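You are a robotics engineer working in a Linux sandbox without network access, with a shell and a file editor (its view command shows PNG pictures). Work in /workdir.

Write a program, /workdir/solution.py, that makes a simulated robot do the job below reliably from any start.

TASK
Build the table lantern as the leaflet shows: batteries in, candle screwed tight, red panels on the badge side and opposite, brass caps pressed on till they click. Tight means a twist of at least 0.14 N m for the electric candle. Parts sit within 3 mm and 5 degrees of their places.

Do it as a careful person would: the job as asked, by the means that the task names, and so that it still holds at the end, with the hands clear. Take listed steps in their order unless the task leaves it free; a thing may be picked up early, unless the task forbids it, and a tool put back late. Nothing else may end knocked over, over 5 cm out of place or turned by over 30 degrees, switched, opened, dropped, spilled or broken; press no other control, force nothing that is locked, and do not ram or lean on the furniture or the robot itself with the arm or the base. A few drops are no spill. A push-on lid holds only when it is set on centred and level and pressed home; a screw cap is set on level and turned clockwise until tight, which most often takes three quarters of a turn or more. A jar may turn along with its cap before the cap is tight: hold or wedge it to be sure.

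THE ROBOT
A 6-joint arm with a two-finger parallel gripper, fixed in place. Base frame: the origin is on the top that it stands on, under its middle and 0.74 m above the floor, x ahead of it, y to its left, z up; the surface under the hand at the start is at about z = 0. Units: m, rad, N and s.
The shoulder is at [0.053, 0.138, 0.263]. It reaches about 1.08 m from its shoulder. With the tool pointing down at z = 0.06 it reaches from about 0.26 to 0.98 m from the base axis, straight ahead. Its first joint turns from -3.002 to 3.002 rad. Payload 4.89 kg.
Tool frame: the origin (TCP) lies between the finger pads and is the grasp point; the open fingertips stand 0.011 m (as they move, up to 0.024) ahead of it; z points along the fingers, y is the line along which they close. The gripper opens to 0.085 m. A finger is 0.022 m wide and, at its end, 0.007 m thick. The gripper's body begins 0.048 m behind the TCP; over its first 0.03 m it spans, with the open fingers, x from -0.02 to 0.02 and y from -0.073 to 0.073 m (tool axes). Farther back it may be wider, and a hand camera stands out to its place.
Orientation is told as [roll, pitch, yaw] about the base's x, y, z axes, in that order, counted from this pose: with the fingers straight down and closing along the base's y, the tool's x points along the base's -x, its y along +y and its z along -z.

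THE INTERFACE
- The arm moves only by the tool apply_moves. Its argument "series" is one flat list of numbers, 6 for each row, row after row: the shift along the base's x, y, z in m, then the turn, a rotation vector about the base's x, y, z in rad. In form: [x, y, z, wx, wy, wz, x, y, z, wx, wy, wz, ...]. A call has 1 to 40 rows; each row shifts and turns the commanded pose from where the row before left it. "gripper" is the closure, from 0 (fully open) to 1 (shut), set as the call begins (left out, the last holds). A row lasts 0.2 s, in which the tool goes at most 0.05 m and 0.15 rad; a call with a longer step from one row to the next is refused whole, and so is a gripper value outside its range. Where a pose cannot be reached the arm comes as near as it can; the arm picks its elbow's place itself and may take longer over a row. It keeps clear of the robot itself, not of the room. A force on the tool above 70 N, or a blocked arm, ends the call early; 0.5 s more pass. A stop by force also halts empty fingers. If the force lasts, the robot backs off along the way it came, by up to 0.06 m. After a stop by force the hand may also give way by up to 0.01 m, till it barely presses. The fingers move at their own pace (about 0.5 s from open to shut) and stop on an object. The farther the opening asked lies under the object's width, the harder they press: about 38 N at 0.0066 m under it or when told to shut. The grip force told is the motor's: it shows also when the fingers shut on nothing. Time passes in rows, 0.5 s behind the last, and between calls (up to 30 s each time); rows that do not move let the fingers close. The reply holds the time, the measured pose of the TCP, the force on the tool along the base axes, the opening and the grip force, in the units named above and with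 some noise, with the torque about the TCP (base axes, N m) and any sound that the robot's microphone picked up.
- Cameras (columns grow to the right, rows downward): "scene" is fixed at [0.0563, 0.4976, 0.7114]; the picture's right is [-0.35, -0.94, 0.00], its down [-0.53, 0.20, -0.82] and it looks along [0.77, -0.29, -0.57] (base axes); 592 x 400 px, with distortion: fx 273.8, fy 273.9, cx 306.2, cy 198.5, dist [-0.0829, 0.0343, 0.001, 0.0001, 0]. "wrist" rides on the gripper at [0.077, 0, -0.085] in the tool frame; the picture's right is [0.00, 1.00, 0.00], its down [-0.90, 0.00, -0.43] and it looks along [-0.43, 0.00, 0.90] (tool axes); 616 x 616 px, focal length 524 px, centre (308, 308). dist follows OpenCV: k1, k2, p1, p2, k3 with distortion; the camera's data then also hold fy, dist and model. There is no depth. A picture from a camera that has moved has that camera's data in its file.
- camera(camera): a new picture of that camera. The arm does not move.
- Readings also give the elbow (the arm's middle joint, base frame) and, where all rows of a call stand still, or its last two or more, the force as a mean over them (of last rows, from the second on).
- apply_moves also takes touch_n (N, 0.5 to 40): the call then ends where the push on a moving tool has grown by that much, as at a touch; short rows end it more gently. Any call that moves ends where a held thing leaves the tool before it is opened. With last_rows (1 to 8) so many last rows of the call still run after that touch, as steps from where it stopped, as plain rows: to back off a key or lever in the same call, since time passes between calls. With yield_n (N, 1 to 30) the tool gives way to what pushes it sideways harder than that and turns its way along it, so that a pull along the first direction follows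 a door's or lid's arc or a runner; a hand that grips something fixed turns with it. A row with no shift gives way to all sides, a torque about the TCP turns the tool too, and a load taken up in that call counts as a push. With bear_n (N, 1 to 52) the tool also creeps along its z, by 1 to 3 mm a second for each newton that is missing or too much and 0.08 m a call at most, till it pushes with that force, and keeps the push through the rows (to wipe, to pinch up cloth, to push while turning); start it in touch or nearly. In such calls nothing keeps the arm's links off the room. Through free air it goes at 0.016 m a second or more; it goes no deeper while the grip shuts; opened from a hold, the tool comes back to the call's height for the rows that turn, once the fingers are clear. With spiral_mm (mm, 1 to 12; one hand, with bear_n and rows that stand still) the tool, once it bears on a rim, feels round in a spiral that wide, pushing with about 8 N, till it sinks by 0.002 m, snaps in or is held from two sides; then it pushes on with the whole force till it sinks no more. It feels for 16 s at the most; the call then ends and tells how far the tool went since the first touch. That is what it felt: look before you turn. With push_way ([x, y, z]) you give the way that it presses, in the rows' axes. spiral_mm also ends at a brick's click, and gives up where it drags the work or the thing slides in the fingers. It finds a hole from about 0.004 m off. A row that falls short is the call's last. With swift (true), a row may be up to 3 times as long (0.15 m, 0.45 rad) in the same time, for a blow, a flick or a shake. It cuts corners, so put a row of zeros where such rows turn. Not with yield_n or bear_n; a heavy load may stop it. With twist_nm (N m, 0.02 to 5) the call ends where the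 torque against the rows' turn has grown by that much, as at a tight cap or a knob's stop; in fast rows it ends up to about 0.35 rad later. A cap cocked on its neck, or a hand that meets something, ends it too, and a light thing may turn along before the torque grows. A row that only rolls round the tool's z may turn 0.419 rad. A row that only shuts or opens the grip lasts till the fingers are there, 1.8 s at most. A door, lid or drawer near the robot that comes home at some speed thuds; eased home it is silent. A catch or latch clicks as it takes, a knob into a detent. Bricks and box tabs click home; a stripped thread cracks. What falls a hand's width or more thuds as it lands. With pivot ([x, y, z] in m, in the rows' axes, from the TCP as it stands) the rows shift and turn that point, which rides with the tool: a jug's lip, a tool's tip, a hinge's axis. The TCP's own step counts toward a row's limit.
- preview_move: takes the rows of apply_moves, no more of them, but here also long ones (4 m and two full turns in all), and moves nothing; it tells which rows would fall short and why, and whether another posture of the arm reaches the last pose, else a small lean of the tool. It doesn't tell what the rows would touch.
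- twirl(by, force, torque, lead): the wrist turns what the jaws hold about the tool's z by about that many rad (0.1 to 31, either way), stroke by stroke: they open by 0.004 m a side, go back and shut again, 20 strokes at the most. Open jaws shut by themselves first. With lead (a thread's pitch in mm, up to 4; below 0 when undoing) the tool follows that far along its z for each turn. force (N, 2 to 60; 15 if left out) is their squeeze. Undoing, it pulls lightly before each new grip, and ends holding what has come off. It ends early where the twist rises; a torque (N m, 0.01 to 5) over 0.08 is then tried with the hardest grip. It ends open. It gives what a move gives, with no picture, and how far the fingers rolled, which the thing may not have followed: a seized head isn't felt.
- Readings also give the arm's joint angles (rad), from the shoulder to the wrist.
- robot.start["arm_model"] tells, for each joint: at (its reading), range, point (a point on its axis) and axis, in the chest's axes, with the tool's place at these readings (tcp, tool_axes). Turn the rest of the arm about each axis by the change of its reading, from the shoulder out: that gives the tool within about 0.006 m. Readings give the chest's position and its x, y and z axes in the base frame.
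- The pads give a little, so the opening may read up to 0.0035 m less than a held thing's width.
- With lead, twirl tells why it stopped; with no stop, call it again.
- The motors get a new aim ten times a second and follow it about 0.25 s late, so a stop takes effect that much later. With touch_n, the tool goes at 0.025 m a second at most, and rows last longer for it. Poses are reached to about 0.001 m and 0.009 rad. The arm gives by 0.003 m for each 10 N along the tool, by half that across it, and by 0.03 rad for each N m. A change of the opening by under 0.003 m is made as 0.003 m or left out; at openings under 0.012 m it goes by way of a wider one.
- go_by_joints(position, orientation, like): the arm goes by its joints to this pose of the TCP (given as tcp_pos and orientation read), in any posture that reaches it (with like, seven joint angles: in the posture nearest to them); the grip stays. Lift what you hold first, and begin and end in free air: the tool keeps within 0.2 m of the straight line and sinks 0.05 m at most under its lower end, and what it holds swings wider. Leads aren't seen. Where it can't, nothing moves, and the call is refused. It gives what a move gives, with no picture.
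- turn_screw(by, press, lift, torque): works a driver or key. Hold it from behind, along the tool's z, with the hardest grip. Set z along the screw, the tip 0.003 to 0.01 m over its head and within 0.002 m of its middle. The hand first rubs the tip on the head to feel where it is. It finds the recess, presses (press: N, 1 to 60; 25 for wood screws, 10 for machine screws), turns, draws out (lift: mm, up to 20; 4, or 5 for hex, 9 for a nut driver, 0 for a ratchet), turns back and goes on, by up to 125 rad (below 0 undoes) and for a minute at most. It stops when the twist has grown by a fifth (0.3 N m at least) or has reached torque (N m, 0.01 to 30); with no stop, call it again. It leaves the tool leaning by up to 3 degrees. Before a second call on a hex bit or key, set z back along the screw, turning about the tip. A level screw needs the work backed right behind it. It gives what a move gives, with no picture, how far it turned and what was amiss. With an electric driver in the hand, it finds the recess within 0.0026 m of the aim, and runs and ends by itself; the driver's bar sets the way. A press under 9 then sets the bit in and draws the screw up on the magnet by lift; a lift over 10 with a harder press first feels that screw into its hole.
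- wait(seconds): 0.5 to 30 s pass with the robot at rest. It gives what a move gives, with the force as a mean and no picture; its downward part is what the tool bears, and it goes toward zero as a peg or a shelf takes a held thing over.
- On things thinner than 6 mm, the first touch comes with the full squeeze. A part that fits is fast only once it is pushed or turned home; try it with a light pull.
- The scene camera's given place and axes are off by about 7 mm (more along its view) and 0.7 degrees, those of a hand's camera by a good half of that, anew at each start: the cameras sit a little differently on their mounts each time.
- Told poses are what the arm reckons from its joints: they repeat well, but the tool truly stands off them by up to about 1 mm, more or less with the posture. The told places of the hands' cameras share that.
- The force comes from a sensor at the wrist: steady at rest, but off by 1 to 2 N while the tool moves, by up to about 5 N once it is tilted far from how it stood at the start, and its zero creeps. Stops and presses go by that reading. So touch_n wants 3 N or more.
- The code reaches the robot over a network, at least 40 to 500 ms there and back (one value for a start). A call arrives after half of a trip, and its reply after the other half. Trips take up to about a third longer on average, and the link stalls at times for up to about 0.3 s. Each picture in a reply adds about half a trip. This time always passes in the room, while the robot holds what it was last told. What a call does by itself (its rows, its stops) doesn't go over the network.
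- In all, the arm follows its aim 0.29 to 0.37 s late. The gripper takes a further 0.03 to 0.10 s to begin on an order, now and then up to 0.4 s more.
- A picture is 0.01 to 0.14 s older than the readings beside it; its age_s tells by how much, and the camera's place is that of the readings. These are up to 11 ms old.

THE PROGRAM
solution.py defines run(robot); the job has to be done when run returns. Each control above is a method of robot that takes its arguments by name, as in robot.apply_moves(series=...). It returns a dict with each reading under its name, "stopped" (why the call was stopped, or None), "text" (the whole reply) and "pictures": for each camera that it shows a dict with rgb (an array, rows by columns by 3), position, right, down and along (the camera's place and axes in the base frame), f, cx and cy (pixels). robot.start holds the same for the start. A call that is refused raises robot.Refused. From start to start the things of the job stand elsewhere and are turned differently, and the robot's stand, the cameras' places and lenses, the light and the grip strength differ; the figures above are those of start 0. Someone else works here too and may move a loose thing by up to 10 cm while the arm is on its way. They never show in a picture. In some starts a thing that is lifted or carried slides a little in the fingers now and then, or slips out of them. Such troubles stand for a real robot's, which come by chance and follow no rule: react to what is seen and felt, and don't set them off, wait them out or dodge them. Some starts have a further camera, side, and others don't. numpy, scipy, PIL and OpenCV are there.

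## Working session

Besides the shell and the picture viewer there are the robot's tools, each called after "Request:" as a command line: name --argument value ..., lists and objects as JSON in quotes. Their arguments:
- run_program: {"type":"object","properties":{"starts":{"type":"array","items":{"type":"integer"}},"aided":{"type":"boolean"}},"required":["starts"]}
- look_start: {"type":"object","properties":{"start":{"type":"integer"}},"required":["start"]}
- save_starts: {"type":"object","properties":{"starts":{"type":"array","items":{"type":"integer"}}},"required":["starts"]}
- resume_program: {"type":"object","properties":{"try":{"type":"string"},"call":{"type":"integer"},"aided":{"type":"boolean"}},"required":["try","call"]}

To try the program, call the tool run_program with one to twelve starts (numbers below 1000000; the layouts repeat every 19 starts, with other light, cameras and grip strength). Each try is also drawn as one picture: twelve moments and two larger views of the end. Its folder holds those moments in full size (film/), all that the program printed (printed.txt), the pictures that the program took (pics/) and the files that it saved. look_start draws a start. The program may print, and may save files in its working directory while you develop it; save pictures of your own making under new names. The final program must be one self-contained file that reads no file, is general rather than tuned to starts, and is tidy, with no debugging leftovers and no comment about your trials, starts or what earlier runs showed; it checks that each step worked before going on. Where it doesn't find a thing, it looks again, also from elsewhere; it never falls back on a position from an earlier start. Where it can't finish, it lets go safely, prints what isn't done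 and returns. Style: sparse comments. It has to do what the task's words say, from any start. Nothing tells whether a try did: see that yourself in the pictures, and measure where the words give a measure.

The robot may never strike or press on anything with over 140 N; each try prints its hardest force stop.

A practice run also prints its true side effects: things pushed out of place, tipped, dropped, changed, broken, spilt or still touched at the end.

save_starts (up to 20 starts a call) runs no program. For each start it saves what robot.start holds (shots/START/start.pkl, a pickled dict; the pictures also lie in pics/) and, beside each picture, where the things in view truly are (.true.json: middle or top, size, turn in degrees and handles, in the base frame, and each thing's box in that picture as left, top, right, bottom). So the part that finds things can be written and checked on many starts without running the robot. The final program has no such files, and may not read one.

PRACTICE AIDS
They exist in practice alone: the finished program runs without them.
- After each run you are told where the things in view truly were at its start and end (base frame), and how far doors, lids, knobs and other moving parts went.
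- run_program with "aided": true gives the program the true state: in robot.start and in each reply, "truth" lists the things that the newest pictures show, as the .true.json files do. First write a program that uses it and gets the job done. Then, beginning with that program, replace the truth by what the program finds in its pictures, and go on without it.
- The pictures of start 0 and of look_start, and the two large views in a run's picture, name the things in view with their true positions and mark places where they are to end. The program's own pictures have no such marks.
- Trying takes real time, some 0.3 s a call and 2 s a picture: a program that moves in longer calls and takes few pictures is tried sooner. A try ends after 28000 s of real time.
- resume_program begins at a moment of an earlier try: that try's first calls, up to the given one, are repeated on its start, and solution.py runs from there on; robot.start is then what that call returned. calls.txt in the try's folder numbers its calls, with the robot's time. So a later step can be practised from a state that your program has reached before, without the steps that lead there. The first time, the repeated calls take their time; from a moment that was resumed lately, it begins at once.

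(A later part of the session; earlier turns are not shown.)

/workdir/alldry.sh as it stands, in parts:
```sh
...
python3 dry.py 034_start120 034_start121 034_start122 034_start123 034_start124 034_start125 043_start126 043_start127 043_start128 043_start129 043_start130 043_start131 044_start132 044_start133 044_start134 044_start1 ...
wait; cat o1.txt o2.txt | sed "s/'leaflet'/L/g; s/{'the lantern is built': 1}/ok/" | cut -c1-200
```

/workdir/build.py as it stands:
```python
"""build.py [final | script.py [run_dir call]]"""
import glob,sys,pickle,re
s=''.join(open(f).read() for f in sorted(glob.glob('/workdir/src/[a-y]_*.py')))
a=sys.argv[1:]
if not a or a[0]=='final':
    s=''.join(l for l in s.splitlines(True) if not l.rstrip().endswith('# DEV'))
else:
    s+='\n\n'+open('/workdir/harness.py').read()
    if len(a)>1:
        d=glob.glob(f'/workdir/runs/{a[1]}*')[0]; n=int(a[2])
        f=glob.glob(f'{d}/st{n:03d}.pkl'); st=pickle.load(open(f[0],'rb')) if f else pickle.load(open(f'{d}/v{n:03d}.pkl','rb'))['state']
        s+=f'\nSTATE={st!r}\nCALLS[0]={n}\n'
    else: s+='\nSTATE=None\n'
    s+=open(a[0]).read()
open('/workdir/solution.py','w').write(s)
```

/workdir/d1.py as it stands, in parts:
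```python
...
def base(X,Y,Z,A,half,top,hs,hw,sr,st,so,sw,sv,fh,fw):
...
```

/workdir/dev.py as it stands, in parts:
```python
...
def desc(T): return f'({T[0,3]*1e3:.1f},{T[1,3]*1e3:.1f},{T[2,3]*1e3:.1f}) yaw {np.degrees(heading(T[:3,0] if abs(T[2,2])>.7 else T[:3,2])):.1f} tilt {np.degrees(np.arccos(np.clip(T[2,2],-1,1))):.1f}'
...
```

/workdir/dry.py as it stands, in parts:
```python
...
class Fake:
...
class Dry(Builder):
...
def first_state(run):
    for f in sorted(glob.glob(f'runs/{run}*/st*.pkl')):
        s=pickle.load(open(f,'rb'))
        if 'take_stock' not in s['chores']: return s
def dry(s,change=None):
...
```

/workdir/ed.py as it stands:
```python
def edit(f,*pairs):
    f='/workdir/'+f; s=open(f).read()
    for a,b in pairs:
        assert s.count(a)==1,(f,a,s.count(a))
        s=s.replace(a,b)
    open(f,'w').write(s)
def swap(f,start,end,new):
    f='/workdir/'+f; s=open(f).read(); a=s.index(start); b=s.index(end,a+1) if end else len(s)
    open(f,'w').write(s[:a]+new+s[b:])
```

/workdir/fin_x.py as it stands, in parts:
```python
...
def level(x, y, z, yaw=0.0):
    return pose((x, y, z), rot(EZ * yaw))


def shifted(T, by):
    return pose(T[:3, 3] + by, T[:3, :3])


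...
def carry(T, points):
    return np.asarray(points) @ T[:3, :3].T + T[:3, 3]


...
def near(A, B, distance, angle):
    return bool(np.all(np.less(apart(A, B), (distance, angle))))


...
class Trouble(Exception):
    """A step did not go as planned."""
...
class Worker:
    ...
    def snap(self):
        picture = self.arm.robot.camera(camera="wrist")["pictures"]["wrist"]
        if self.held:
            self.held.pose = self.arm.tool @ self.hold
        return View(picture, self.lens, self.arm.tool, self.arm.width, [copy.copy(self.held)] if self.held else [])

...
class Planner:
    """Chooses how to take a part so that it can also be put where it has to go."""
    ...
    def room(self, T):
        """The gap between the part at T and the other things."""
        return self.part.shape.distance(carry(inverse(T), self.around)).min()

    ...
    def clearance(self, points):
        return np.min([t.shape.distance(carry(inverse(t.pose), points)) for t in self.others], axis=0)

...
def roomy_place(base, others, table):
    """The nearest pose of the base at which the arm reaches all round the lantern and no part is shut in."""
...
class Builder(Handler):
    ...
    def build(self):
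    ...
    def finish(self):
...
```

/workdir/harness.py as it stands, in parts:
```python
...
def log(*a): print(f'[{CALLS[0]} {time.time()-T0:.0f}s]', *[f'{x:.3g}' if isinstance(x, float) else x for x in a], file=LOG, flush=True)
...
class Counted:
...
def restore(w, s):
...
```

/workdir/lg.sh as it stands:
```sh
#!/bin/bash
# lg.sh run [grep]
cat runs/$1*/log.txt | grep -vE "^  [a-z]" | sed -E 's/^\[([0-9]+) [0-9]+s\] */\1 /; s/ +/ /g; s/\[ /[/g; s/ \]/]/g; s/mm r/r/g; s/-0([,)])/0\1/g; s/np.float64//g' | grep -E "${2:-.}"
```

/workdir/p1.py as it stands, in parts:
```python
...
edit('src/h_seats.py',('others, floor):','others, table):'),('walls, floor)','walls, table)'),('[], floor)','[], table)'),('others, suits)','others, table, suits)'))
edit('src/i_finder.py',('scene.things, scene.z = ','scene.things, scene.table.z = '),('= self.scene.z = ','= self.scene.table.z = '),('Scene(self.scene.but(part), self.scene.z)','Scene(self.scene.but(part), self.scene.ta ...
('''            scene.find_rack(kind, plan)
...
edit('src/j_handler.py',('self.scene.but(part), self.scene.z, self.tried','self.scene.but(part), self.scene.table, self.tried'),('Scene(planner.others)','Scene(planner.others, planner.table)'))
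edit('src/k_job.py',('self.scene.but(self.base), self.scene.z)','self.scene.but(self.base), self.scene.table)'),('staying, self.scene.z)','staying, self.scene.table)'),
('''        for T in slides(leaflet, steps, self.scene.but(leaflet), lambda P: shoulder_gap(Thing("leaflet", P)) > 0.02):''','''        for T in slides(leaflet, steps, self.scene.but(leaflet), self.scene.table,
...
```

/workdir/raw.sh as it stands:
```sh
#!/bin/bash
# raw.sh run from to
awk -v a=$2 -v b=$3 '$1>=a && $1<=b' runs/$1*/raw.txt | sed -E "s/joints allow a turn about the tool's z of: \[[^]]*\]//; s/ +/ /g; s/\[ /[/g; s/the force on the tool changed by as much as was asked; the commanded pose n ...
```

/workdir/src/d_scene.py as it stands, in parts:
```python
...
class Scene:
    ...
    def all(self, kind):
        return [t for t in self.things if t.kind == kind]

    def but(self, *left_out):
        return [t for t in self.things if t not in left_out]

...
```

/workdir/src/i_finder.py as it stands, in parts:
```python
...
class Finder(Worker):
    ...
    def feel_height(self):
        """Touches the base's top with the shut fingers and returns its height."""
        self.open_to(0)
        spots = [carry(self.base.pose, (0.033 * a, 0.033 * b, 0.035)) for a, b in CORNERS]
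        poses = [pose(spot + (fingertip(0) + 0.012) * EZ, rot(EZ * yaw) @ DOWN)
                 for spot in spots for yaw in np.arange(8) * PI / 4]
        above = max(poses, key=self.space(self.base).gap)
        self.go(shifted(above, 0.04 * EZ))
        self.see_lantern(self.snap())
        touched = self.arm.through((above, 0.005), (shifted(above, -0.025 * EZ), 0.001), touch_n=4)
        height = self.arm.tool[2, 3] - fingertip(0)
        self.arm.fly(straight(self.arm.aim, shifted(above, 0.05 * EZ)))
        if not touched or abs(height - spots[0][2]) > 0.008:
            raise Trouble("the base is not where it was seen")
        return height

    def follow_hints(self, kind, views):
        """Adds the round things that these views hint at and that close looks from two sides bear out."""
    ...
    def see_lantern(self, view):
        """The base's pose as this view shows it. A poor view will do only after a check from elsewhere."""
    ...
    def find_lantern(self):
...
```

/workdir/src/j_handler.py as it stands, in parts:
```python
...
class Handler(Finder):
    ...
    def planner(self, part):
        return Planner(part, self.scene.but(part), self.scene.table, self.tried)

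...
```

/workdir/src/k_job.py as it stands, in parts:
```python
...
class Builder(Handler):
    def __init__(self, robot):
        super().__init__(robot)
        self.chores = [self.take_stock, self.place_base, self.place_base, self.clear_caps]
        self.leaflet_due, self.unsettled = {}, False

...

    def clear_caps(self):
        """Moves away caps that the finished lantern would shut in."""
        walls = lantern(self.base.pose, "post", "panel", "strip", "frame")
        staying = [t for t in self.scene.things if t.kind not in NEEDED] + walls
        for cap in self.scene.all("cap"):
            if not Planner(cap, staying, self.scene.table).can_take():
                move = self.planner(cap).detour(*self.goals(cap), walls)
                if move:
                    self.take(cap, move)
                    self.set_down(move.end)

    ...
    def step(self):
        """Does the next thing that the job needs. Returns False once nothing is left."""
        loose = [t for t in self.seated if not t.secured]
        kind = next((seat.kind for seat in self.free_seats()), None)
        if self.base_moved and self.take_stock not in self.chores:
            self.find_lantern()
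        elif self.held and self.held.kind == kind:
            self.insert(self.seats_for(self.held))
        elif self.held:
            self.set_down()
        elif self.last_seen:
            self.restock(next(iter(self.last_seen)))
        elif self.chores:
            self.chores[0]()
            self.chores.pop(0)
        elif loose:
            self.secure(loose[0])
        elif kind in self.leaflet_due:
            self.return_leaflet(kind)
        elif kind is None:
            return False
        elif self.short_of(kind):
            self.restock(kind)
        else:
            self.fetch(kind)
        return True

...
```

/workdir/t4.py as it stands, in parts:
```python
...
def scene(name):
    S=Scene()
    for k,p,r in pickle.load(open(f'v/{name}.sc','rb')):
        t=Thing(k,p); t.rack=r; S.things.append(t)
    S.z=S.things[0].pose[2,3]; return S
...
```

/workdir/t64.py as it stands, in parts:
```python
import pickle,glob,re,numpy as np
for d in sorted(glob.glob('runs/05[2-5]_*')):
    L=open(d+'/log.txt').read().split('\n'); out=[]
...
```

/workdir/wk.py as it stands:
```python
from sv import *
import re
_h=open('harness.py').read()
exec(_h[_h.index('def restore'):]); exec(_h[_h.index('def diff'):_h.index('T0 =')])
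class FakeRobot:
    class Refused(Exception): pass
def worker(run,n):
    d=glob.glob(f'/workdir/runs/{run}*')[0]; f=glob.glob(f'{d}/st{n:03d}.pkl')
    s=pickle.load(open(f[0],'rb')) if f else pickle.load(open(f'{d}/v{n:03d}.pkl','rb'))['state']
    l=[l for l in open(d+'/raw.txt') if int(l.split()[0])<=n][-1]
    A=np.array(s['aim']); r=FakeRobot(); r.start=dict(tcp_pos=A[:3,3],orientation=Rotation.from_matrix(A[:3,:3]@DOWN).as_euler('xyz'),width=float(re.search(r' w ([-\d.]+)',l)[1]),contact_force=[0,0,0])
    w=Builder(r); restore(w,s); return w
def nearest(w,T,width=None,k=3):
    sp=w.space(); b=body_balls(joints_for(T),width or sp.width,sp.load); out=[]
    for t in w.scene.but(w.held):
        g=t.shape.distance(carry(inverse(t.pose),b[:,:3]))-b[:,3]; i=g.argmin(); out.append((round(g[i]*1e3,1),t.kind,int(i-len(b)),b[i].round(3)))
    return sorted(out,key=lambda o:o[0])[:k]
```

View /workdir/v/a.png

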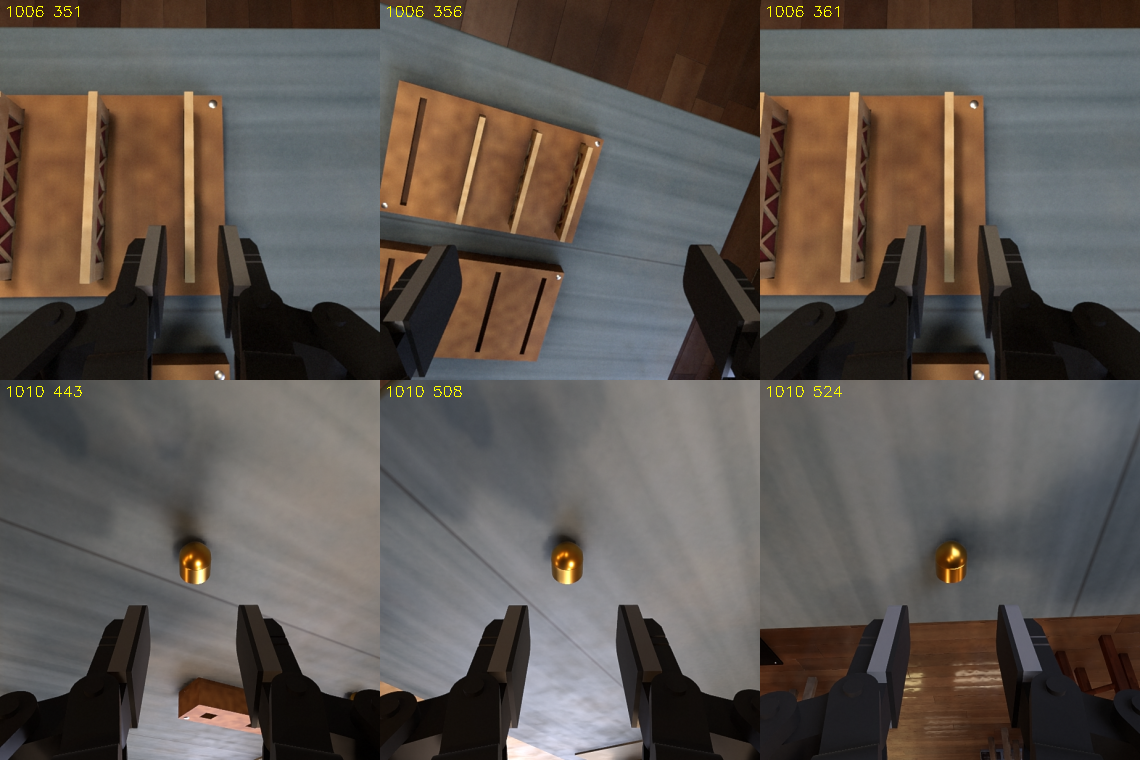

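```bash
cd /workdir && cat > e.py <<'E'
from ed import edit
edit('src/i_finder.py',
("""            raise Trouble("the base is not where it was seen")
        return height
""","""            raise Trouble("the base is not where it was seen")
        self.see_lantern(self.snap())
        return height
"""))
edit('src/k_job.py',
("""        self.chores = [self.take_stock, self.place_base, self.place_base, self.clear_caps]
""","""        self.making_room = [self.place_base, self.place_base, self.clear_caps]
        self.chores = [self.take_stock, *self.making_room]
"""),
("""    def clear_caps(self):
""","""    def follow_lantern(self):
        \"\"\"Finds the lantern again. If the bare base has gone elsewhere, room has to be made anew.\"\"\"
        before = self.base.pose
        self.find_lantern()
        if not self.seated and not near(before, self.base.pose, 0.015, 0.15):
            self.chores = list(self.making_room)

    def clear_caps(self):
"""),
("""            self.find_lantern()
        elif self.held and self.held.kind == kind:
""","""            self.follow_lantern()
        elif self.held and self.held.kind == kind and not self.chores:
"""))
E
python3 e.py; grep -n 'shoulder_gap' src/*.py | cut -c1-150; cat e3.py; cat multi.py
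```

```text
src/e_arm.py:101:def shoulder_gap(thing, swing=-1.3):
src/g_grips.py:422:        return min(gaps.min(), shoulder_gap(part, min(q[0] for q in postures)))
src/k_job.py:23:            if shoulder_gap(leaflet) < 0.011:
src/k_job.py:32:        for T in planner.slides(steps, lambda P: shoulder_gap(Thing("leaflet", P)) > 0.02):
ODDS = dict(battery=0, candle=0, post=.01, panel=.3, strip=.4, frame=.3, cap=.3)
class Clumsy(Builder):
    skip = []; dropping = False
    def free_seats(s, kind=None):
        return [x for x in super().free_seats(kind) if x not in s.skip and ODDS[x.kind]]
    def insert(s, seats):
        s.dropping = not s.held.astray and s.rng.random() < ODDS[s.held.kind]
        super().insert(seats)
    def go(s, T):
        if not (s.dropping and s.held): return super().go(T)
        s.dropping = False; arm = s.arm
        route = s.space().route(arm.aim, T)
        poses = [P for a, b in zip(route, route[1:]) for P in joint_line(a, b)]
        n = s.rng.integers(1, len(poses))
        arm.follow(poses[:n]); arm.follow(poses[n:n + 1], gripper=0.3); arm.grip(0); arm.lose_track()
        log('INJECTED', s.held.kind); raise Trouble('dropped')
def run(robot):
    w = Clumsy(Counted(robot)); w.rng = np.random.default_rng(int(abs(robot.start['tcp_pos'][0]) * 1e4))
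    if STATE: restore(w, STATE)
    att = w.attempt; n = [0, 0]
    def attempt(a, *k):
        r = att(a, *k)
        if a == w.step:
            done = sum(t.secured for t in w.seated)
            n[:] = [n[0] + w.unsettled if done == n[1] else 0, done]
            if n[0] > 4 and not w.held:
                seat = (w.free_seats() or [None])[0]
                if w.held or not seat or seat.kind in ('post', 'frame'): raise SystemError('dev stop')
                log('GIVE UP', seat.kind); n[0] = 0; w.last_seen.clear()
                w.scene.things = [t for t in w.scene.things if t.seat or not t.astray]
                left = [t for t in w.scene.all(seat.kind) if not t.seat]
                seat = next((x for x in w.free_seats(seat.kind) if sum(t.red == x.red for t in left) < sum(y.red == x.red for y in w.free_seats(x.kind))), None)
                if seat is None: NEEDED['strip'] -= 1; return r
                w.skip.append(seat); NEEDED[seat.kind] -= 1
                if seat.kind == 'panel': w.skip.append(SEATS[SEATS.index(seat) + 4])
        return r
    w.attempt = attempt
    try:
        w.build(); w.finish()
    except SystemError: pass
    except Exception:
        log(traceback.format_exc())
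    log('END', w.arm.reading['time_s'], time.process_time())
"""multi.py script run:call ... : dev build that picks its state by the tool's place"""
import glob,sys,pickle
s=''.join(open(f).read() for f in sorted(glob.glob('/workdir/src/[a-y]_*.py')))+'\n\n'+open('/workdir/harness.py').read()
S=[]
for a in sys.argv[2:]:
    r,n=a.split(':'); d=glob.glob(f'/workdir/runs/{r}*')[0]; S.append((int(n),pickle.load(open(f'{d}/st{int(n):03d}.pkl','rb'))))
s+=f'\nSTATES={S!r}\n'+open(sys.argv[1]).read().replace('def run(robot):\n',"def run(robot):\n    CALLS[0], STATE = min(STATES, key=lambda s: np.linalg.norm(np.array(s[1]['aim'])[:3, 3] - robot.start['tcp_pos']))\n")
open('/workdir/solution.py','w').write(s)
```

```bash
cd /workdir && cat dry.py; grep -H 'does not show\|not where it was\|missed\|has shifted' runs/0[2-5]*/printed.txt | sed 's/runs.//; s/.printed.txt:setback://' | awk '{k=$0; sub(/^[^ ]* /,"",k); c[k]++} END{for(k in c) print c[k],k}' | sort -rn
```

```text
"""dry.py [-v] run... : plan the whole job offline from a run's first full state"""
from wk import *
import wk,dev,traceback,warnings; warnings.simplefilter("ignore")
LOGS=[]
import os
def _log(*a):
    LOGS.append(a)
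    if os.environ.get("V") and a[0][0]!=" ": print(round(time.process_time()),*a,file=sys.stderr,flush=True)
dev.log=_log
dev.diff=diff; dev.save=lambda w:0
class Fake:
    class Refused(Exception): pass
    def __init__(s,T): s.T=T; s.w=.085; s.start=s.read(); s.next=0; s.q=[]
    def read(s,stopped=None):
        return dict(tcp_pos=s.T[:3,3].copy(),orientation=Rotation.from_matrix(s.T[:3,:3]@DOWN).as_euler('xyz'),width=s.w,contact_force=[0,0,0],torque=[0,0,0],stopped=stopped,text='',grasp_force=0)
    def apply_moves(s,series,gripper=None,**k):
        for r in np.reshape(series,(-1,6)): s.T=pose(s.T[:3,3]+r[:3],rot(r[3:])@s.T[:3,:3]); q=joints_for(s.T); s.q+=[q]*(q is not None)
        if gripper is not None: s.w=max((1-gripper)*OPEN,s.next); s.next=0
        return s.read()
class Dry(Builder):
    def snap(s):
        if s.held: s.held.pose=s.arm.tool@s.hold
        class V:
            def without_load(s): return s
        return V()
    def restock(s,k): raise SystemExit('restock '+k)
    def see_leaflet(s,*a): pass
    def confirm(s,*a): pass
    def see_hold(s,*a): pass
    def see_lantern(s,v): return s.base.pose
    def find_lantern(s): s.base_moved=False
    def close_on(s,tool,g): s.arm.robot.next=g.least; return super().close_on(tool,g)
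    def lower(s,goal,*st): s.arm.line(s.over(goal,max(st[-1][0],0)))
    def push(s,t,*a): return True
    def screw(s,c):
        s.close_on,keep=(lambda *a:1/0),s.close_on
        try: super().screw(c)
        except ZeroDivisionError: pass
        finally: s.close_on=keep
    def press(s,part):
        th=s.arm.through; s.arm.through=lambda *st,**k: th((shifted(st[-1][0],.008*EZ),.04))
        try: super().press(part)
        finally: s.arm.through=th
def first_state(run):
    for f in sorted(glob.glob(f'runs/{run}*/st*.pkl')):
        s=pickle.load(open(f,'rb'))
        if 'take_stock' not in s['chores']: return s
def dry(s,change=None):
    LOGS.clear(); w=Dry(Fake(np.array(s['aim']))); restore(w,s); t=time.time(); w.arm.robot.w=0
    if change: change(w)
    for L in w.scene.all('leaflet'):
        if shoulder_gap(L)<.011: w.nudge(L)
    import io,contextlib; o=io.StringIO()
    with contextlib.redirect_stdout(o):
        try: w.build(); w.finish()
        except SystemExit as e: print(e)
        except Exception as e: print(' '.join(traceback.format_exc().split(chr(10))[-5:])[-300:])
    q=np.array(w.arm.robot.q); c=collections.Counter(a[0] for a in LOGS)
    return f"{time.time()-t:.0f}s down {c['DOWN']} slide {[a[1] for a in LOGS if a[0]=='SLIDE']} q {q.min(0)[:2].round(1)} {dict(collections.Counter(o.getvalue().strip().split(chr(10))))}"
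if __name__=='__main__':
    for r in sys.argv[1:]:
        if r=='-v': continue
        print(r,dry(first_state(r)),flush=True)
        if '-v' in sys.argv:
            for a in LOGS:
                if a[0][0]!=' ': print(*a)
23 the lantern does not show where it was
15 the fingers missed the cap
13 the panel is not where it was
9 the cap has shifted
8 the fingers missed the strip
8 the cap is not where it was
7 the lantern is not where it was
7 the fingers missed the frame
4 the strip is not where it was
2 the post is not where it was
2 the candle is not where it was
1 the fingers missed the leaflet
```

```bash
cd /workdir && cat > t66.py <<'E'
from dry import *
runs=[os.path.basename(d) for d in sorted(glob.glob('runs/05[2-5]_*'))]
seed=int(sys.argv[1]); kinds=sys.argv[2].split(',')
for it in range(int(sys.argv[3])):
    rng=np.random.default_rng(seed+it); r=runs[(seed+it)%len(runs)]; note=[]
    def change(w):
        k=kinds[rng.integers(len(kinds))]; c=w.scene.all(k); t=c[rng.integers(len(c))]; p=Planner(t,w.scene.but(t),w.scene.table)
        for _ in range(300):
            a=rng.uniform(0,7); T=shifted(t.pose,rng.uniform(.04,.1)*np.array([np.cos(a),np.sin(a),0]))
            pts=carry(T,t.shape.cloud)
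            if p.room(T)>.008 and p.clearance(pts).min()>.008 and min(map(w.scene.table.inset,pts))>0.0:
                t.pose=T; note.append(f'{k} {desc(T)[:32]}'); return
    s=first_state(r); s['chores']=['place_base','place_base','clear_caps']
    res=dry(s,change); print(seed+it,r,*note,res.replace("'leaflet'",'L').replace("{'the lantern is built': 1}",'ok')[:260],flush=True)
E
cat wk.py | head -12
(python3 t66.py 0 base 48 > o66.txt 2>&1 &)
cat > e5.py <<'E'
class Misled(Builder):
    fooled = False
    def fetch(s, kind):
        if not s.fooled:
            s.fooled = True; p = s.planner(s.base)
            T = max((shifted(s.base.pose, 0.05 * np.array([np.cos(a), np.sin(a), 0])) for a in range(7)), key=p.room)
            s.base.pose = T; log('INJECTED', desc(T))
        if kind == 'post': raise SystemError
        super().fetch(kind)
def run(robot):
    w = Misled(Counted(robot))
    try:
        w.build(); w.finish()
    except SystemError: pass
    log('END', w.arm.reading['time_s'], time.process_time())
E
python3 build.py e5.py
```

```text
from sv import *
import re
_h=open('harness.py').read()
exec(_h[_h.index('def restore'):]); exec(_h[_h.index('def diff'):_h.index('T0 =')])
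class FakeRobot:
    class Refused(Exception): pass
def worker(run,n):
    d=glob.glob(f'/workdir/runs/{run}*')[0]; f=glob.glob(f'{d}/st{n:03d}.pkl')
    s=pickle.load(open(f[0],'rb')) if f else pickle.load(open(f'{d}/v{n:03d}.pkl','rb'))['state']
    l=[l for l in open(d+'/raw.txt') if int(l.split()[0])<=n][-1]
    A=np.array(s['aim']); r=FakeRobot(); r.start=dict(tcp_pos=A[:3,3],orientation=Rotation.from_matrix(A[:3,:3]@DOWN).as_euler('xyz'),width=float(re.search(r' w ([-\d.]+)',l)[1]),contact_force=[0,0,0])
    w=Builder(r); restore(w,s); return w
```

Request:
run_program --starts '[1011,190,202]' --aided true

```text
start 1011: the program ran to its end; ended at 525 s after 193 calls; force stops 0; side effects: none; picture: runs/058_start1011/film.png
truly, at the start (base frame, m): lantern base middle [0.826, -0.351, 0.048], turned -171.0 degrees; lantern battery middle [0.561, -0.338, 0.045], turned 63.0 degrees; lantern battery middle [0.786, -0.14, 0.045], turned 116.0 degrees; grooved post middle [0.59, -0.148, 0.122], turned 90.0 degrees; grooved post middle [0.59, -0.092, 0.122], turned 180.0 degrees; grooved post middle [0.59, -0.038, 0.122], turned 90.0 degrees; grooved post middle [0.59, 0.017, 0.122], turned 0.0 degrees; red paper panel middle [0.63, -0.665, 0.08], turned 180.0 degrees; lattice strip middle [0.795, -0.662, 0.043], turned 180.0 degrees; blue paper panel middle [0.63, -0.61, 0.08], turned -180.0 degrees; lattice strip middle [0.795, -0.607, 0.043], turned 180.0 degrees; red paper panel middle [0.63, -0.555, 0.08], turned 180.0 degrees; lattice strip middle [0.795, -0.552, 0.043], turned 180.0 degrees; blue paper panel middle [0.63, -0.495, 0.08], turned -180.0 degrees; lattice strip middle [0.795, -0.497, 0.043], turned 180.0 degrees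; lantern top frame middle [0.782, 0.033, 0.045], turned 77.0 degrees
truly, at the end (base frame, m): lantern base middle [0.826, -0.351, 0.048], turned -171.0 degrees; grooved post middle [0.59, -0.148, 0.122], turned 90.0 degrees; grooved post middle [0.59, -0.092, 0.122], turned 180.0 degrees; red paper panel middle [0.63, -0.665, 0.08], turned 180.0 degrees; lattice strip middle [0.795, -0.662, 0.043], turned 180.0 degrees; blue paper panel middle [0.63, -0.61, 0.08], turned -180.0 degrees; lattice strip middle [0.795, -0.607, 0.043], turned 180.0 degrees; red paper panel middle [0.63, -0.555, 0.08], turned 180.0 degrees; lattice strip middle [0.795, -0.552, 0.043], turned 180.0 degrees; blue paper panel middle [0.63, -0.495, 0.08], turned -180.0 degrees; lattice strip middle [0.795, -0.497, 0.043], turned 180.0 degrees; lantern top frame middle [0.782, 0.033, 0.045], turned 77.0 degrees; electric candle middle [0.826, -0.351, 0.103], turned 114.0 degrees; corner cap middle [0.601, -0.259, 0.029], turned -8.0 degrees; corner cap middle [0.699, -0.272, 0.029], turned 95.0 degrees
setback: the lantern does not show where it was

start 190: the program ran to its end; ended at 473 s after 202 calls; force stops 0; side effects: none; picture: runs/058_start190/film.png
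truly, at the start (base frame, m): lantern base middle [0.537, 0.071, 0.028], turned 45.0 degrees; lantern battery middle [0.58, -0.055, 0.025], turned 46.0 degrees; lantern battery middle [0.49, 0.206, 0.025], turned -169.0 degrees; grooved post middle [0.596, 0.256, 0.102], turned 45.0 degrees; grooved post middle [0.635, 0.295, 0.102], turned 135.0 degrees; grooved post middle [0.674, 0.334, 0.102], turned 45.0 degrees; grooved post middle [0.712, 0.373, 0.102], turned -45.0 degrees; red paper panel middle [0.258, -0.138, 0.06], turned 135.0 degrees; lattice strip middle [0.377, -0.253, 0.023], turned 135.0 degrees; blue paper panel middle [0.297, -0.099, 0.06], turned 135.0 degrees; lattice strip middle [0.415, -0.214, 0.023], turned 135.0 degrees; red paper panel middle [0.336, -0.06, 0.06], turned 135.0 degrees; lattice strip middle [0.454, -0.175, 0.023], turned 135.0 degrees; blue paper panel middle [0.378, -0.018, 0.06], turned 135.0 degrees; lattice strip middle [0.493, -0.136, 0.023], turned 135.0 degrees; lantern top frame middle [0.852, 0.232, 0.025], turned -147.0 degrees
truly, at the end (base frame, m): lantern base middle [0.535, 0.072, 0.028], turned 46.0 degrees; grooved post middle [0.596, 0.256, 0.102], turned 45.0 degrees; grooved post middle [0.635, 0.295, 0.102], turned 135.0 degrees; grooved post middle [0.674, 0.334, 0.102], turned 45.0 degrees; grooved post middle [0.712, 0.373, 0.102], turned -45.0 degrees; red paper panel middle [0.258, -0.138, 0.06], turned 135.0 degrees; lattice strip middle [0.377, -0.253, 0.023], turned 135.0 degrees; blue paper panel middle [0.297, -0.099, 0.06], turned 135.0 degrees; lattice strip middle [0.415, -0.214, 0.023], turned 135.0 degrees; red paper panel middle [0.336, -0.06, 0.06], turned 135.0 degrees; lattice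 strip middle [0.454, -0.175, 0.023], turned 135.0 degrees; blue paper panel middle [0.378, -0.018, 0.06], turned 135.0 degrees; lattice strip middle [0.493, -0.136, 0.023], turned 135.0 degrees; lantern top frame middle [0.852, 0.232, 0.025], turned -147.0 degrees; electric candle middle [0.535, 0.072, 0.083], turned -110.0 degrees; corner cap middle [0.732, 0.289, 0.009], turned -94.0 degrees
setback: the lantern does not show where it was

start 202: the program ran to its end; ended at 519 s after 209 calls; force stops 0; side effects: none; picture: runs/058_start202/film.png
truly, at the start (base frame, m): lantern base middle [0.721, -0.385, 0.048], turned 85.0 degrees; lantern battery middle [0.665, -0.246, 0.045], turned 69.0 degrees; lantern battery middle [0.653, -0.173, 0.045], turned -110.0 degrees; grooved post middle [0.54, -0.148, 0.122], turned 90.0 degrees; grooved post middle [0.54, -0.092, 0.122], turned 180.0 degrees; grooved post middle [0.54, -0.038, 0.122], turned 90.0 degrees; grooved post middle [0.54, 0.017, 0.122], turned 0.0 degrees; red paper panel middle [0.58, -0.665, 0.08], turned 180.0 degrees; lattice strip middle [0.745, -0.663, 0.043], turned 180.0 degrees; blue paper panel middle [0.58, -0.61, 0.08], turned -180.0 degrees; lattice strip middle [0.745, -0.608, 0.043], turned 180.0 degrees; red paper panel middle [0.58, -0.555, 0.08], turned 180.0 degrees; lattice strip middle [0.745, -0.553, 0.043], turned 180.0 degrees; blue paper panel middle [0.58, -0.495, 0.08], turned -180.0 degrees; lattice strip middle [0.745, -0.498, 0.043], turned 180.0 degrees; lantern top frame middle [0.707, 0.007, 0.045], turned -61.0 degrees
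truly, at the end (base frame, m): lantern base middle [0.707, -0.356, 0.048], turned 86.0 degrees; lantern battery middle [0.707, -0.365, 0.081], turned -116.0 degrees; lantern battery middle [0.708, -0.349, 0.08], turned -42.0 degrees; grooved post middle [0.54, -0.148, 0.122], turned 90.0 degrees; grooved post middle [0.54, -0.092, 0.122], turned 180.0 degrees; grooved post middle [0.54, -0.038, 0.122], turned 90.0 degrees; grooved post middle [0.54, 0.017, 0.122], turned 0.0 degrees; red paper panel middle [0.58, -0.665, 0.08], turned 180.0 degrees; lattice strip middle [0.745, -0.663, 0.043], turned 180.0 degrees; blue paper panel middle [0.58, -0.61, 0.08], turned -180.0 degrees; lattice strip middle [0.745, -0.608, 0.043], turned 180.0 degrees; red paper panel middle [0.58, -0.555, 0.08], turned 180.0 degrees; lattice strip middle [0.745, -0.553, 0.043], turned 180.0 degrees; blue paper panel middle [0.58, -0.495, 0.08], turned -180.0 degrees; lattice strip middle [0.745, -0.498, 0.043], turned 180.0 degrees; lantern top frame middle [0.707, 0.007, 0.045], turned -61.0 degrees
setback: the lantern does not show where it was
setback: the battery is not home
```

```bash
cd /workdir && for r in 1011 190; do ./lg.sh 058_start$r 'INJ|SETB|DOWN|SLIDE|PRESS|pressed|push|find' | cut -c1-100 | tr '\n' ';'; echo; echo; done; ./lg.sh 058_start202 | sed -n '/INJECTED/,/TAKE candle/p' | cut -c1-110; cat o66.txt
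```

```text
74 DOWN (684.8,181.0,28.8) yaw 60.0 tilt 90.0;79 INJECTED (853.0,-309.8,19.8) yaw -170.9 tilt 0.0;88 SETBACK the lantern does not show where it was;90 find lantern (826.3,-352.0,19.8) yaw -170.9 tilt 0.0 0.864 203;92 find lantern (825.9,-352.0,19.8) yaw -171.0 tilt 0.0 0.812 476;92 DOWN (350.0,-630.0,19.8) yaw 0.0 tilt 0.0;108 push [0.06 -0.04 14.7] [-1.1 -0.2 12.2];109 push [-0.04 -0.04 13.8] [-1.6 1.9 15.2];110 push [0.36 0.06 12.9] [-3.5 2.7 17.5];111 push [0.06 -0.24 11.6] [-2.8 3.1 20.1];112 push [0.16 0.26 9.5] [-2.6 1.2 20.1];113 push [-0.14 -0.04 7.3] [-2.2 2.3 20.3];114 push [0.06 -0.14 4.6] [-2.5 2.3 20.5];115 push [-0.04 0.06 2.5] [-2.2 2.3 20.3];116 push [0.06 -0.14 -0.3] [-3.3 3.2 21.6];123 PRESS battery 0 0.0999;123 pressed True 0.0999;135 push [0.31 0.02 14.61] [-2.2 3. 13.5];136 push [0.01 0.02 13.41] [-2.2 3.6 15.6];137 push [-0.09 0.22 12.91] [-2.5 4. 18.];138 push [0.31 0.22 10.81] [-2.4 4.3 20.3];139 push [0.41 0.02 8.11] [-2.3 3.7 19.3];140 push [0.41 -0.08 6.51] [-1.6 3.9 19.5];141 push [0.41 0.22 3.61] [-1.9 4.1 19.9];142 push [0.21 -0.28 1.91] [-2.1 6. 20.7];143 push [0.11 0.22 -0.19] [0.1 3.9 20.4];150 PRESS battery 0 0.1;150 pressed True 0.1;157 DOWN (391.1,-653.7,43.8) yaw 150.0 tilt 90.0;

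12 SLIDE leaflet (393.9,235.7,1.4) yaw 53.3 tilt 0.0 (417.8,267.7,1.4) yaw 46.4 tilt 0.0;94 INJECTED (504.9,33.0,-0.3) yaw 45.0 tilt 0.0;103 SETBACK the lantern does not show where it was;105 find lantern (537.4,71.0,-0.3) yaw 45.1 tilt 0.0 0.895 171;107 find lantern (537.7,71.0,-0.3) yaw 45.0 tilt 0.0 0.868 429;107 DOWN (690.0,130.0,-0.3) yaw 0.0 tilt 0.0;131 push [0.91 1.2 9.91] [0. 0.5 12.5];132 push [0.71 1.1 7.51] [-0.2 0.4 13.5];133 push [0.51 0.7 4.91] [1.1 2.9 13.1];134 push [0.41 0.5 4.01] [1.3 2.9 14.6];135 push [0.21 0. 3.01] [-1. 2.4 20.7];136 push [-0.19 -0.4 0.81] [-2.2 1.1 21.7];143 PRESS battery 0 0.199;143 pressed True 0.199;155 push [0.12 0.29 12.79] [-1.9 1. 11.4];156 push [0.42 -0.11 11.49] [-1.6 3.2 12.6];157 push [0.22 -0.21 8.79] [-0.7 2.6 12.4];158 push [0.02 -0.11 6.69] [-0.3 2.4 12.5];159 push [0.12 0.29 3.29] [-0.3 1.3 12.1];160 push [0.12 0.19 1.09] [-0.5 1.6 12.4];161 push [0.12 -0.01 -0.11] [-1.1 2.2 15.4];168 PRESS battery 0 0.497;169 push [0.23 0.42 0.2] [-1.9 1.5 5.5];170 pressed True 0.195;

74 INJECTED (758.3,-358.1,19.9) yaw 85.4 tilt 0.0
74 TAKE battery (664.8,-246.4,19.9) yaw 0.0 tilt 0.0 0 [-0.59 0.67 1.69 2.37 1.57 -0.59]
77 confirm d(0.4,-0.2,0.0)r(0,0,0) 0.709 121
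79 gripped 0.0136 d(-0.5,0.0,-1.4)r(0,2,0) [-0.3 0.1 0.2] 34.6
80 PUT 0 [-0.65 0.88 1.17 2.05 1.57 -2.14]
83 true [0.4 -0.3 0.7] tilt 0
83 hold d(-0.1,-0.7,0.1)r(-3,1,0) 0.655 97
83 lantern d(-3.7,0.3,0.0)r(0,0,0) 0.172 191
84 lower d(-0.5,-0.9,11.2)r(3,3,4) [-0.1 0. -0.7]
85 push [0.22 -0.81 9.01] [-0.4 -0.5 -0.4]
86 push [0.02 -0.01 6.51] [-0.3 -0.2 -0.1]
87 push [-0.28 -0.21 4.41] [-0.2 -0.1 -0.4]
88 push [0.42 0.39 1.61] [-0.6 0. -0.1]
89 push [0.32 -0.01 0.01] [-0.6 0.1 1.4]
95 lantern d(-1.2,-0.4,0.0)r(0,0,3) 0.194 311
95 SETBACK the lantern does not show where it was
97 find lantern (708.3,-358.1,19.9) yaw 85.4 tilt 0.0 0.78 364
99 find lantern (708.4,-358.2,19.9) yaw 85.4 tilt 0.0 0.744 729
102 lantern d(0.2,-0.1,0.0)r(0,0,0) 0.619 285
103 PRESS battery 0 -6.8
103 pressed False -6.8
104 SETBACK the battery is not home
109 slots [(0.12, 169), (0.16, 173)]
113 hint battery (757.3,-367.7,54.9) yaw -0.0 tilt 0.0 0.716 -> 0.75 ['(757.4,-367.8,54.9) yaw -0.0 tilt 0.0']
113 search battery ['(757.4,-367.8,54.9) yaw -0.0 tilt 0.0']
113 TAKE battery (757.4,-367.8,54.9) yaw -0.0 tilt 0.0 0 [-0.66 0.89 1.16 2.05 1.57 -0.66]
116 confirm d(0.7,-0.5,0.0)r(0,0,0) 0.77 110
118 gripped 0.0139 d(-0.4,-0.8,-1.9)r(0,0,-2) [-0.6 -0.2 0.] 34.8
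119 PUT 0 [-0.7 0.79 1.35 2.14 1.57 -2.19]
122 true [-0.5 0.5 0.2] tilt 0
122 hold d(0.0,-0.3,0.1)r(-4,6,0) 0.681 106
122 lantern d(0.3,-0.1,0.1)r(0,0,0) 0.849 181
123 lower d(-1.3,-0.5,19.9)r(1,8,-1) [0.1 0.1 1.]
125 true [-0.4 0.2 0.1] tilt 0
125 hold d(0.0,-0.1,0.1)r(-3,0,0) 0.693 104
125 lantern d(-0.1,-0.0,-0.1)r(0,0,0) 0.858 180
126 lower d(-1.0,-0.9,20.0)r(-4,2,-1) [-0.8 0.1 0.4]
127 spiral d(1.1,-0.1,13.7)r(0,-5,-1) [0.3 0.4 0.8]
128 push [0.18 0.84 13.7] [-1.3 1.1 4.5]
129 push [0.18 0.54 12.6] [-1.2 4.2 8.7]
130 push [0.18 0.04 11.3] [-1.3 4.5 9.9]
131 push [-0.02 0.34 9.] [-1.2 3.4 9.9]
132 push [0.08 -0.06 5.2] [-1.1 4.5 10.1]
133 push [0.18 0.14 3.7] [-0.8 3.2 9.8]
134 push [0.08 -0.16 0.2] [-1.2 4.7 10.1]
140 lantern d(-0.0,-0.2,0.0)r(0,0,0) 0.795 313
141 PRESS battery 0 0.5
142 push [0.25 -0.21 0.3] [-0.3 0.8 6.1]
143 pressed True 0.401
144 TAKE battery (652.7,-173.2,19.9) yaw 0.0 tilt 0.0 0.0461 [-0.5 0.61 1.81 2.42 1.57 -0.76]
147 confirm d(0.3,-0.3,0.0)r(0,0,0) 0.785 122
149 gripped 0.0139 d(0.0,0.5,-0.3)r(-5,0,-3) [-1.1 0.1 0.3] 34.9
150 PUT 1 [-0.68 0.78 1.38 2.15 1.57 -2.17]
153 true [0.3 0.2 0.3] tilt 0
153 hold d(-0.2,-0.7,0.1)r(-1,-1,0) 0.645 78
153 lantern d(0.0,-0.1,-0.1)r(0,0,0) 0.794 304
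154 lower d(-0.1,-0.7,15.5)r(5,0,1) [-0.1 -0.2 -1.2]
155 push [0.43 0.16 15.47] [2.8 -1.3 0.9]
156 push [0.43 0.16 15.47] [1.8 -0.8 6.9]
157 push [0.43 0.16 15.47] [0.8 0.3 11.]
158 push [-0.27 0.36 14.27] [0.6 2.2 15.3]
159 push [0.13 0.16 13.27] [-1.5 3.5 17.5]
160 push [0.43 -0.04 12.47] [-2.8 4.3 20.]
161 push [0.03 -0.04 10.57] [-1.1 3.8 21.]
162 push [-0.17 -0.14 7.97] [-0.6 3.6 20.9]
163 push [0.43 -0.04 5.77] [-2.3 2.8 20.9]
164 push [0.03 -0.14 3.37] [-1.4 3.3 20.9]
165 push [0.23 -0.24 1.37] [-1.2 3. 22.5]
166 push [-0.07 -0.34 -0.43] [-3.3 3.5 24.7]
172 lantern d(-0.4,0.4,0.1)r(0,0,0) 0.668 406
173 PRESS battery 0 0.3
174 push [0.32 -0.29 0.2] [-1.5 0.8 4.6]
175 pressed True 0.4
176 TAKE candle (564.0,-443.2,43.9) yaw 91.7 tilt 90.0 1.23 [-0.78 0.71 1.9 2.88 1.82 -2.42]
0 052_start171 base (577.5,82.5,0.0) yaw 45.0 tilt 0 33s down 1 slide [L] q [-1.2 -0.7] ok
1 052_start172 base (642.3,-267.4,20.6) yaw 90.0 til 63s down 2 slide [L, L, L, L] q [-1.7 -0.7] ok
2 052_start173 base (617.5,-332.8,19.9) yaw -114.6 t 24s down 1 slide [L, L] q [-1.7 -0.3] ok
3 052_start174 base (705.0,-298.2,20.0) yaw 171.0 ti 47s down 2 slide [L, L] q [-1.7 -0.4] ok
4 052_start175 base (761.0,-373.0,19.7) yaw -170.8 t 65s down 3 slide ['base', L, L, L, L] q [-1.7 -0.6] ok
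5 052_start176 base (671.3,-286.5,19.4) yaw -172.8 t 22s down 0 slide [L, L] q [-1.7 -0.2] ok
6 053_start177 base (683.4,-339.5,20.2) yaw 68.1 til 51s down 3 slide [L, L, L] q [-1.7 -0.5] ok
7 053_start178 base (734.8,-237.4,20.5) yaw 29.1 til 26s down 3 slide [L, L] q [-1.7 -0.3] ok
8 053_start179 base (676.3,-244.3,19.5) yaw 142.1 ti 31s down 3 slide [L, L] q [-1.7 -0.2] ok
9 053_start180 base (729.4,-356.7,20.0) yaw -115.1 t 27s down 1 slide [L, L] q [-1.4 -0.1] ok
10 053_start181 base (662.9,-334.8,19.6) yaw 99.4 til 22s down 2 slide [L, L] q [-1.7 -0.1] ok
11 053_start182 base (647.5,-341.2,20.5) yaw -162.1 t 18s down 0 slide [L, L] q [-1.8 -0.4] ok
12 054_start183 base (679.3,-350.6,20.1) yaw 85.0 til 13s down 0 slide ['base'] q [-1.2 -0.1] ok
13 054_start184 base (647.6,-320.5,19.4) yaw -36.4 ti 12s down 0 slide [] q [-1.2 -0.4] ok
14 054_start185 base (762.5,-301.3,20.2) yaw -72.4 ti 24s down 2 slide [L, L] q [-1.6 -0.3] ok
15 054_start186 base (637.7,-295.3,19.7) yaw 71.6 til 18s down 1 slide [L, L] q [-1.7 -0.5] ok
16 054_start187 base (671.2,-359.1,19.8) yaw 25.7 til 21s down 1 slide [L, L] q [-1.7 -0.2] ok
17 054_start188 base (610.6,-362.7,20.1) yaw -99.1 ti 45s down 1 slide [L, L, L, L] q [-1.8 -0.8] ok
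```

```bash
cd /workdir && r=$(grep -l 'missed the leaflet' runs/*/printed.txt | cut -d/ -f2); echo $r; ./lg.sh $r | grep -B3 -A4 'missed the leaflet' | cut -c1-170; sleep 500; tail -n +19 o66.txt | grep -v ' ok$'; wc -l o66.txt
```

```text
052_start175
371 lower d(1.2,-2.2,22.6)r(-2,-2,4) [-1.1 -0.6 -0.2]
372 lower d(1.1,-2.2,-0.3)r(0,5,3) [-0.6 -1.2 0.8]
374 SLIDE leaflet (555.2,-183.3,19.7) yaw 97.6 tilt 0.0 (475.8,-199.7,19.7) yaw 103.4 tilt 0.0
378 SETBACK the fingers missed the leaflet
389 leaflet []
393 leaflet []
399 leaflet [('(554.8,-183.6,21.2) yaw 97.6 tilt 0.0', 0.76, 425), ('(565.0,-258.1,22.4) yaw 97.7 tilt 0.0', 0.58, 372), ('(572.5,-313.4,22.7) yaw 97.6 tilt 0.0', 0.48, 3
399 SLIDE leaflet (554.8,-183.6,19.7) yaw 97.6 tilt 0.0 (475.8,-199.7,19.7) yaw 103.4 tilt 0.0
20 055_start191 base (689.2,-387.4,20.4) yaw 89.9 til 12s down 2 slide [] q [-1.1  0.1] {'setback: no panel can be reached': 1, '  File "/workdir/src/c_vision.py", line 112, in visible_edges     eye = carry(inverse(T), view.pose[:3, 3])                             ^^^^^^^^^ AttributeError: \'V\' object has no att
39 o66.txt
```

```bash
cd /workdir && (python3 t66.py 100 candle,battery,frame,cap,candle,cap 72 > o67.txt 2>&1 &) ; sleep 560; grep -v ' ok$' o66.txt o67.txt; wc -l o66.txt o67.txt
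```

```text
o66.txt:20 055_start191 base (689.2,-387.4,20.4) yaw 89.9 til 12s down 2 slide [] q [-1.1  0.1] {'setback: no panel can be reached': 1, '  File "/workdir/src/c_vision.py", line 112, in visible_edges     eye = carry(inverse(T), view.pose[:3, 3])                             ^^^^^^^^^ AttributeError: \'V\' object has no att
  48 o66.txt
  22 o67.txt
  70 total
```

```bash
cd /workdir && ./raw.sh 052_start175 375 378 | cut -c1-330; for r in $(grep -l 'missed the strip' runs/0[2-5]*/printed.txt | cut -d/ -f2); do [ -f runs/$r/log.txt ] && ./lg.sh $r | grep -B3 'missed the strip' | cut -c1-100 | sed "s/^/$r /" | head -4; done
cat > t67.py <<'E'
from dry import *
s=first_state('055_start191'); w=Dry(Fake(np.array(s['aim']))); restore(w,s)
w.base.pose=level(.6892,-.3874,.0204,np.radians(89.9))
for t in w.scene.things:
    if np.linalg.norm(t.centre-w.base.centre)<.25: print(t.kind,desc(t.pose))
print(desc(roomy_place(w.base,w.scene.but(w.base),w.scene.table)))
E
python3 t67.py
```

```text
375 2 [0. 0. 0. ] {'gripper': 0.6823529411764706} t 976.8 [769.5 -388.9 256.2] [0.0,0.398,-1.405] F [-0.9,-0.6,-0.8] M [0.14,-0.11,-0.09] w 0.0266 0.1| mean force: [-0.96,-0.67,-0.76] 
376 15 [-394.48 166.96 84.39 -113.32 -540.9 -109.21] {} t 980.9 [375. -221.9 340.2] [0.534,0.175,-1.339] F [0.4,-0.1,0.0] M [0.04,0.03,0.01] w 0.0266 0.0| 
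377 16 [29.92 17.02 -54.93 -0.05 0.02 0.03] {'touch_n': 6} t 985.0 [404.3 -205.3 286.3] [0.534,0.175,-1.339] F [0.0,-0.2,0.5] M [0.01,0.02,0.0] w 0.0266 0.0| 
378 7 [-29.88 -16.99 55.17 ] {} t 987.3 [374.6 -221.9 341.5] [0.534,0.175,-1.339] F [0.1,0.3,-0.5] M [0.0,-0.02,-0.04] w 0.0266 0.0| 
025_start46 310 slid (474.5,-417.9,19.8) yaw 69.2 tilt 0.0 [0.4 0.6 -0.8]
025_start46 312 TAKE strip (795.1,-663.5,24.0) yaw 179.9 tilt 0.9 0.616 [-0.99 1.33 0.59 2.29 1.09 2.24]
025_start46 316 confirm d(-0.0,-0.0,-0.1)r(0,-1,2) 0.91 90
025_start46 318 SETBACK the fingers missed the strip
043_start129 497 TAKE strip (761.5,-441.4,21.6) yaw 123.5 tilt 90.4 3.08 [-1.01 0.97 1.37 2.33 0.85 -1.6]
043_start129 500 confirm d(1.1,-0.1,0.4)r(7,-4,-11) 0.879 108
043_start129 502 gripped 0 d(0.2,-0.5,-0.1)r(0,0,-7) [2.8 1.8 -0.5] 27.1
043_start129 504 SETBACK the fingers missed the strip
base (689.2,-387.4,20.4) yaw 89.9 tilt 0.0
panel rack (629.3,-581.6,20.4) yaw 90.0 tilt 0.0
panel (629.4,-609.6,24.4) yaw -180.0 tilt 2.2
panel (629.4,-554.2,24.5) yaw -180.0 tilt 2.4
panel (629.4,-499.0,24.9) yaw 179.9 tilt 3.0
strip rack (794.3,-581.2,20.4) yaw 90.0 tilt 0.0
strip (794.1,-609.5,25.2) yaw 180.0 tilt 1.7
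strip (794.2,-553.4,25.1) yaw 180.0 tilt 0.0
strip (794.1,-498.0,25.0) yaw 179.9 tilt 0.8
battery (862.2,-251.7,20.4) yaw -0.0 tilt 0.0
cap (652.8,-158.9,29.4) yaw 146.8 tilt 90.0
cap (794.6,-235.9,29.4) yaw -39.0 tilt 90.0
cap (535.4,-336.5,29.4) yaw 38.2 tilt 90.0
(689.2,-387.4,20.4) yaw 89.9 tilt 0.0
```

```bash
cd /workdir && grep -E '^(377|378) ' runs/052_start175/raw.txt | cut -c1-500; grep -A12 'def close_on' runs/052_start175/solution.py; grep -E '^(317|318) ' runs/025_start46/raw.txt | cut -c1-500
```

```text
377 apply 16 [ 29.92  17.02 -54.93  -0.05   0.02   0.03] {'touch_n': 6} t 985.0 [ 404.3 -205.3  286.3] [0.534, 0.175, -1.339] F [0.0, -0.2, 0.5] M [0.01, 0.02, 0.0] w 0.0266 0.0 None | joints allow a turn about the tool's z of: [2.793, -3.142]
378 apply 7 [-29.88 -16.99  55.17   0.     0.     0.  ] {} t 987.3 [ 374.6 -221.9  341.5] [0.534, 0.175, -1.339] F [0.1, 0.3, -0.5] M [0.0, -0.02, -0.04] w 0.0266 0.0 None | joints allow a turn about the tool's z of: [2.967, -2.967]
    def close_on(self, tool, grip):
        """Goes in from the standoff and shuts the fingers. Backs out again unless they meet the grip's width."""
        arm, opening = self.arm, self.arm.width
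        arm.through((backed(tool, STANDOFF - 0.01), 0.005), (backed(tool, 0.004), 0.005), (tool, 0.002), touch_n=6)
        if apart(arm.tool, tool)[0] < 0.003:
            arm.grip(0)
            log('  gripped', arm.width, diff(inverse(tool) @ arm.tool), arm.force, arm.reading['grasp_force'])  # DEV
            if max(grip.least - 0.005, 0.5 * grip.least) < arm.width < min(grip.width + 0.005, 1.5 * grip.width):
                return True
            arm.grip(opening)
        arm.line(backed(tool, STANDOFF), 0.01)
        return False

317 apply 16 [ 36.76  -0.95 -53.69  -0.32   0.58   1.63] {'touch_n': 6} t 772.9 [ 785.2 -663.9   70.7] [0.018, 0.599, -3.135] F [0.2, 0.9, -0.5] M [-0.1, -0.04, -0.08] w 0.0206 0.1 None | joints allow a turn about the tool's z of: [0.698, -5.236] the upper arm leant on something, up to 28 N
318 apply 7 [-36.67   0.92  53.66   0.     0.     0.  ] {} t 775.0 [ 749.  -661.6  121. ] [0.016, 0.597, -3.135] F [0.4, 0.5, -0.8] M [-0.08, -0.03, -0.07] w 0.0206 0.0 None | joints allow a turn about the tool's z of: [0.873, -5.236] the upper arm leant on something, up to 28 N
```

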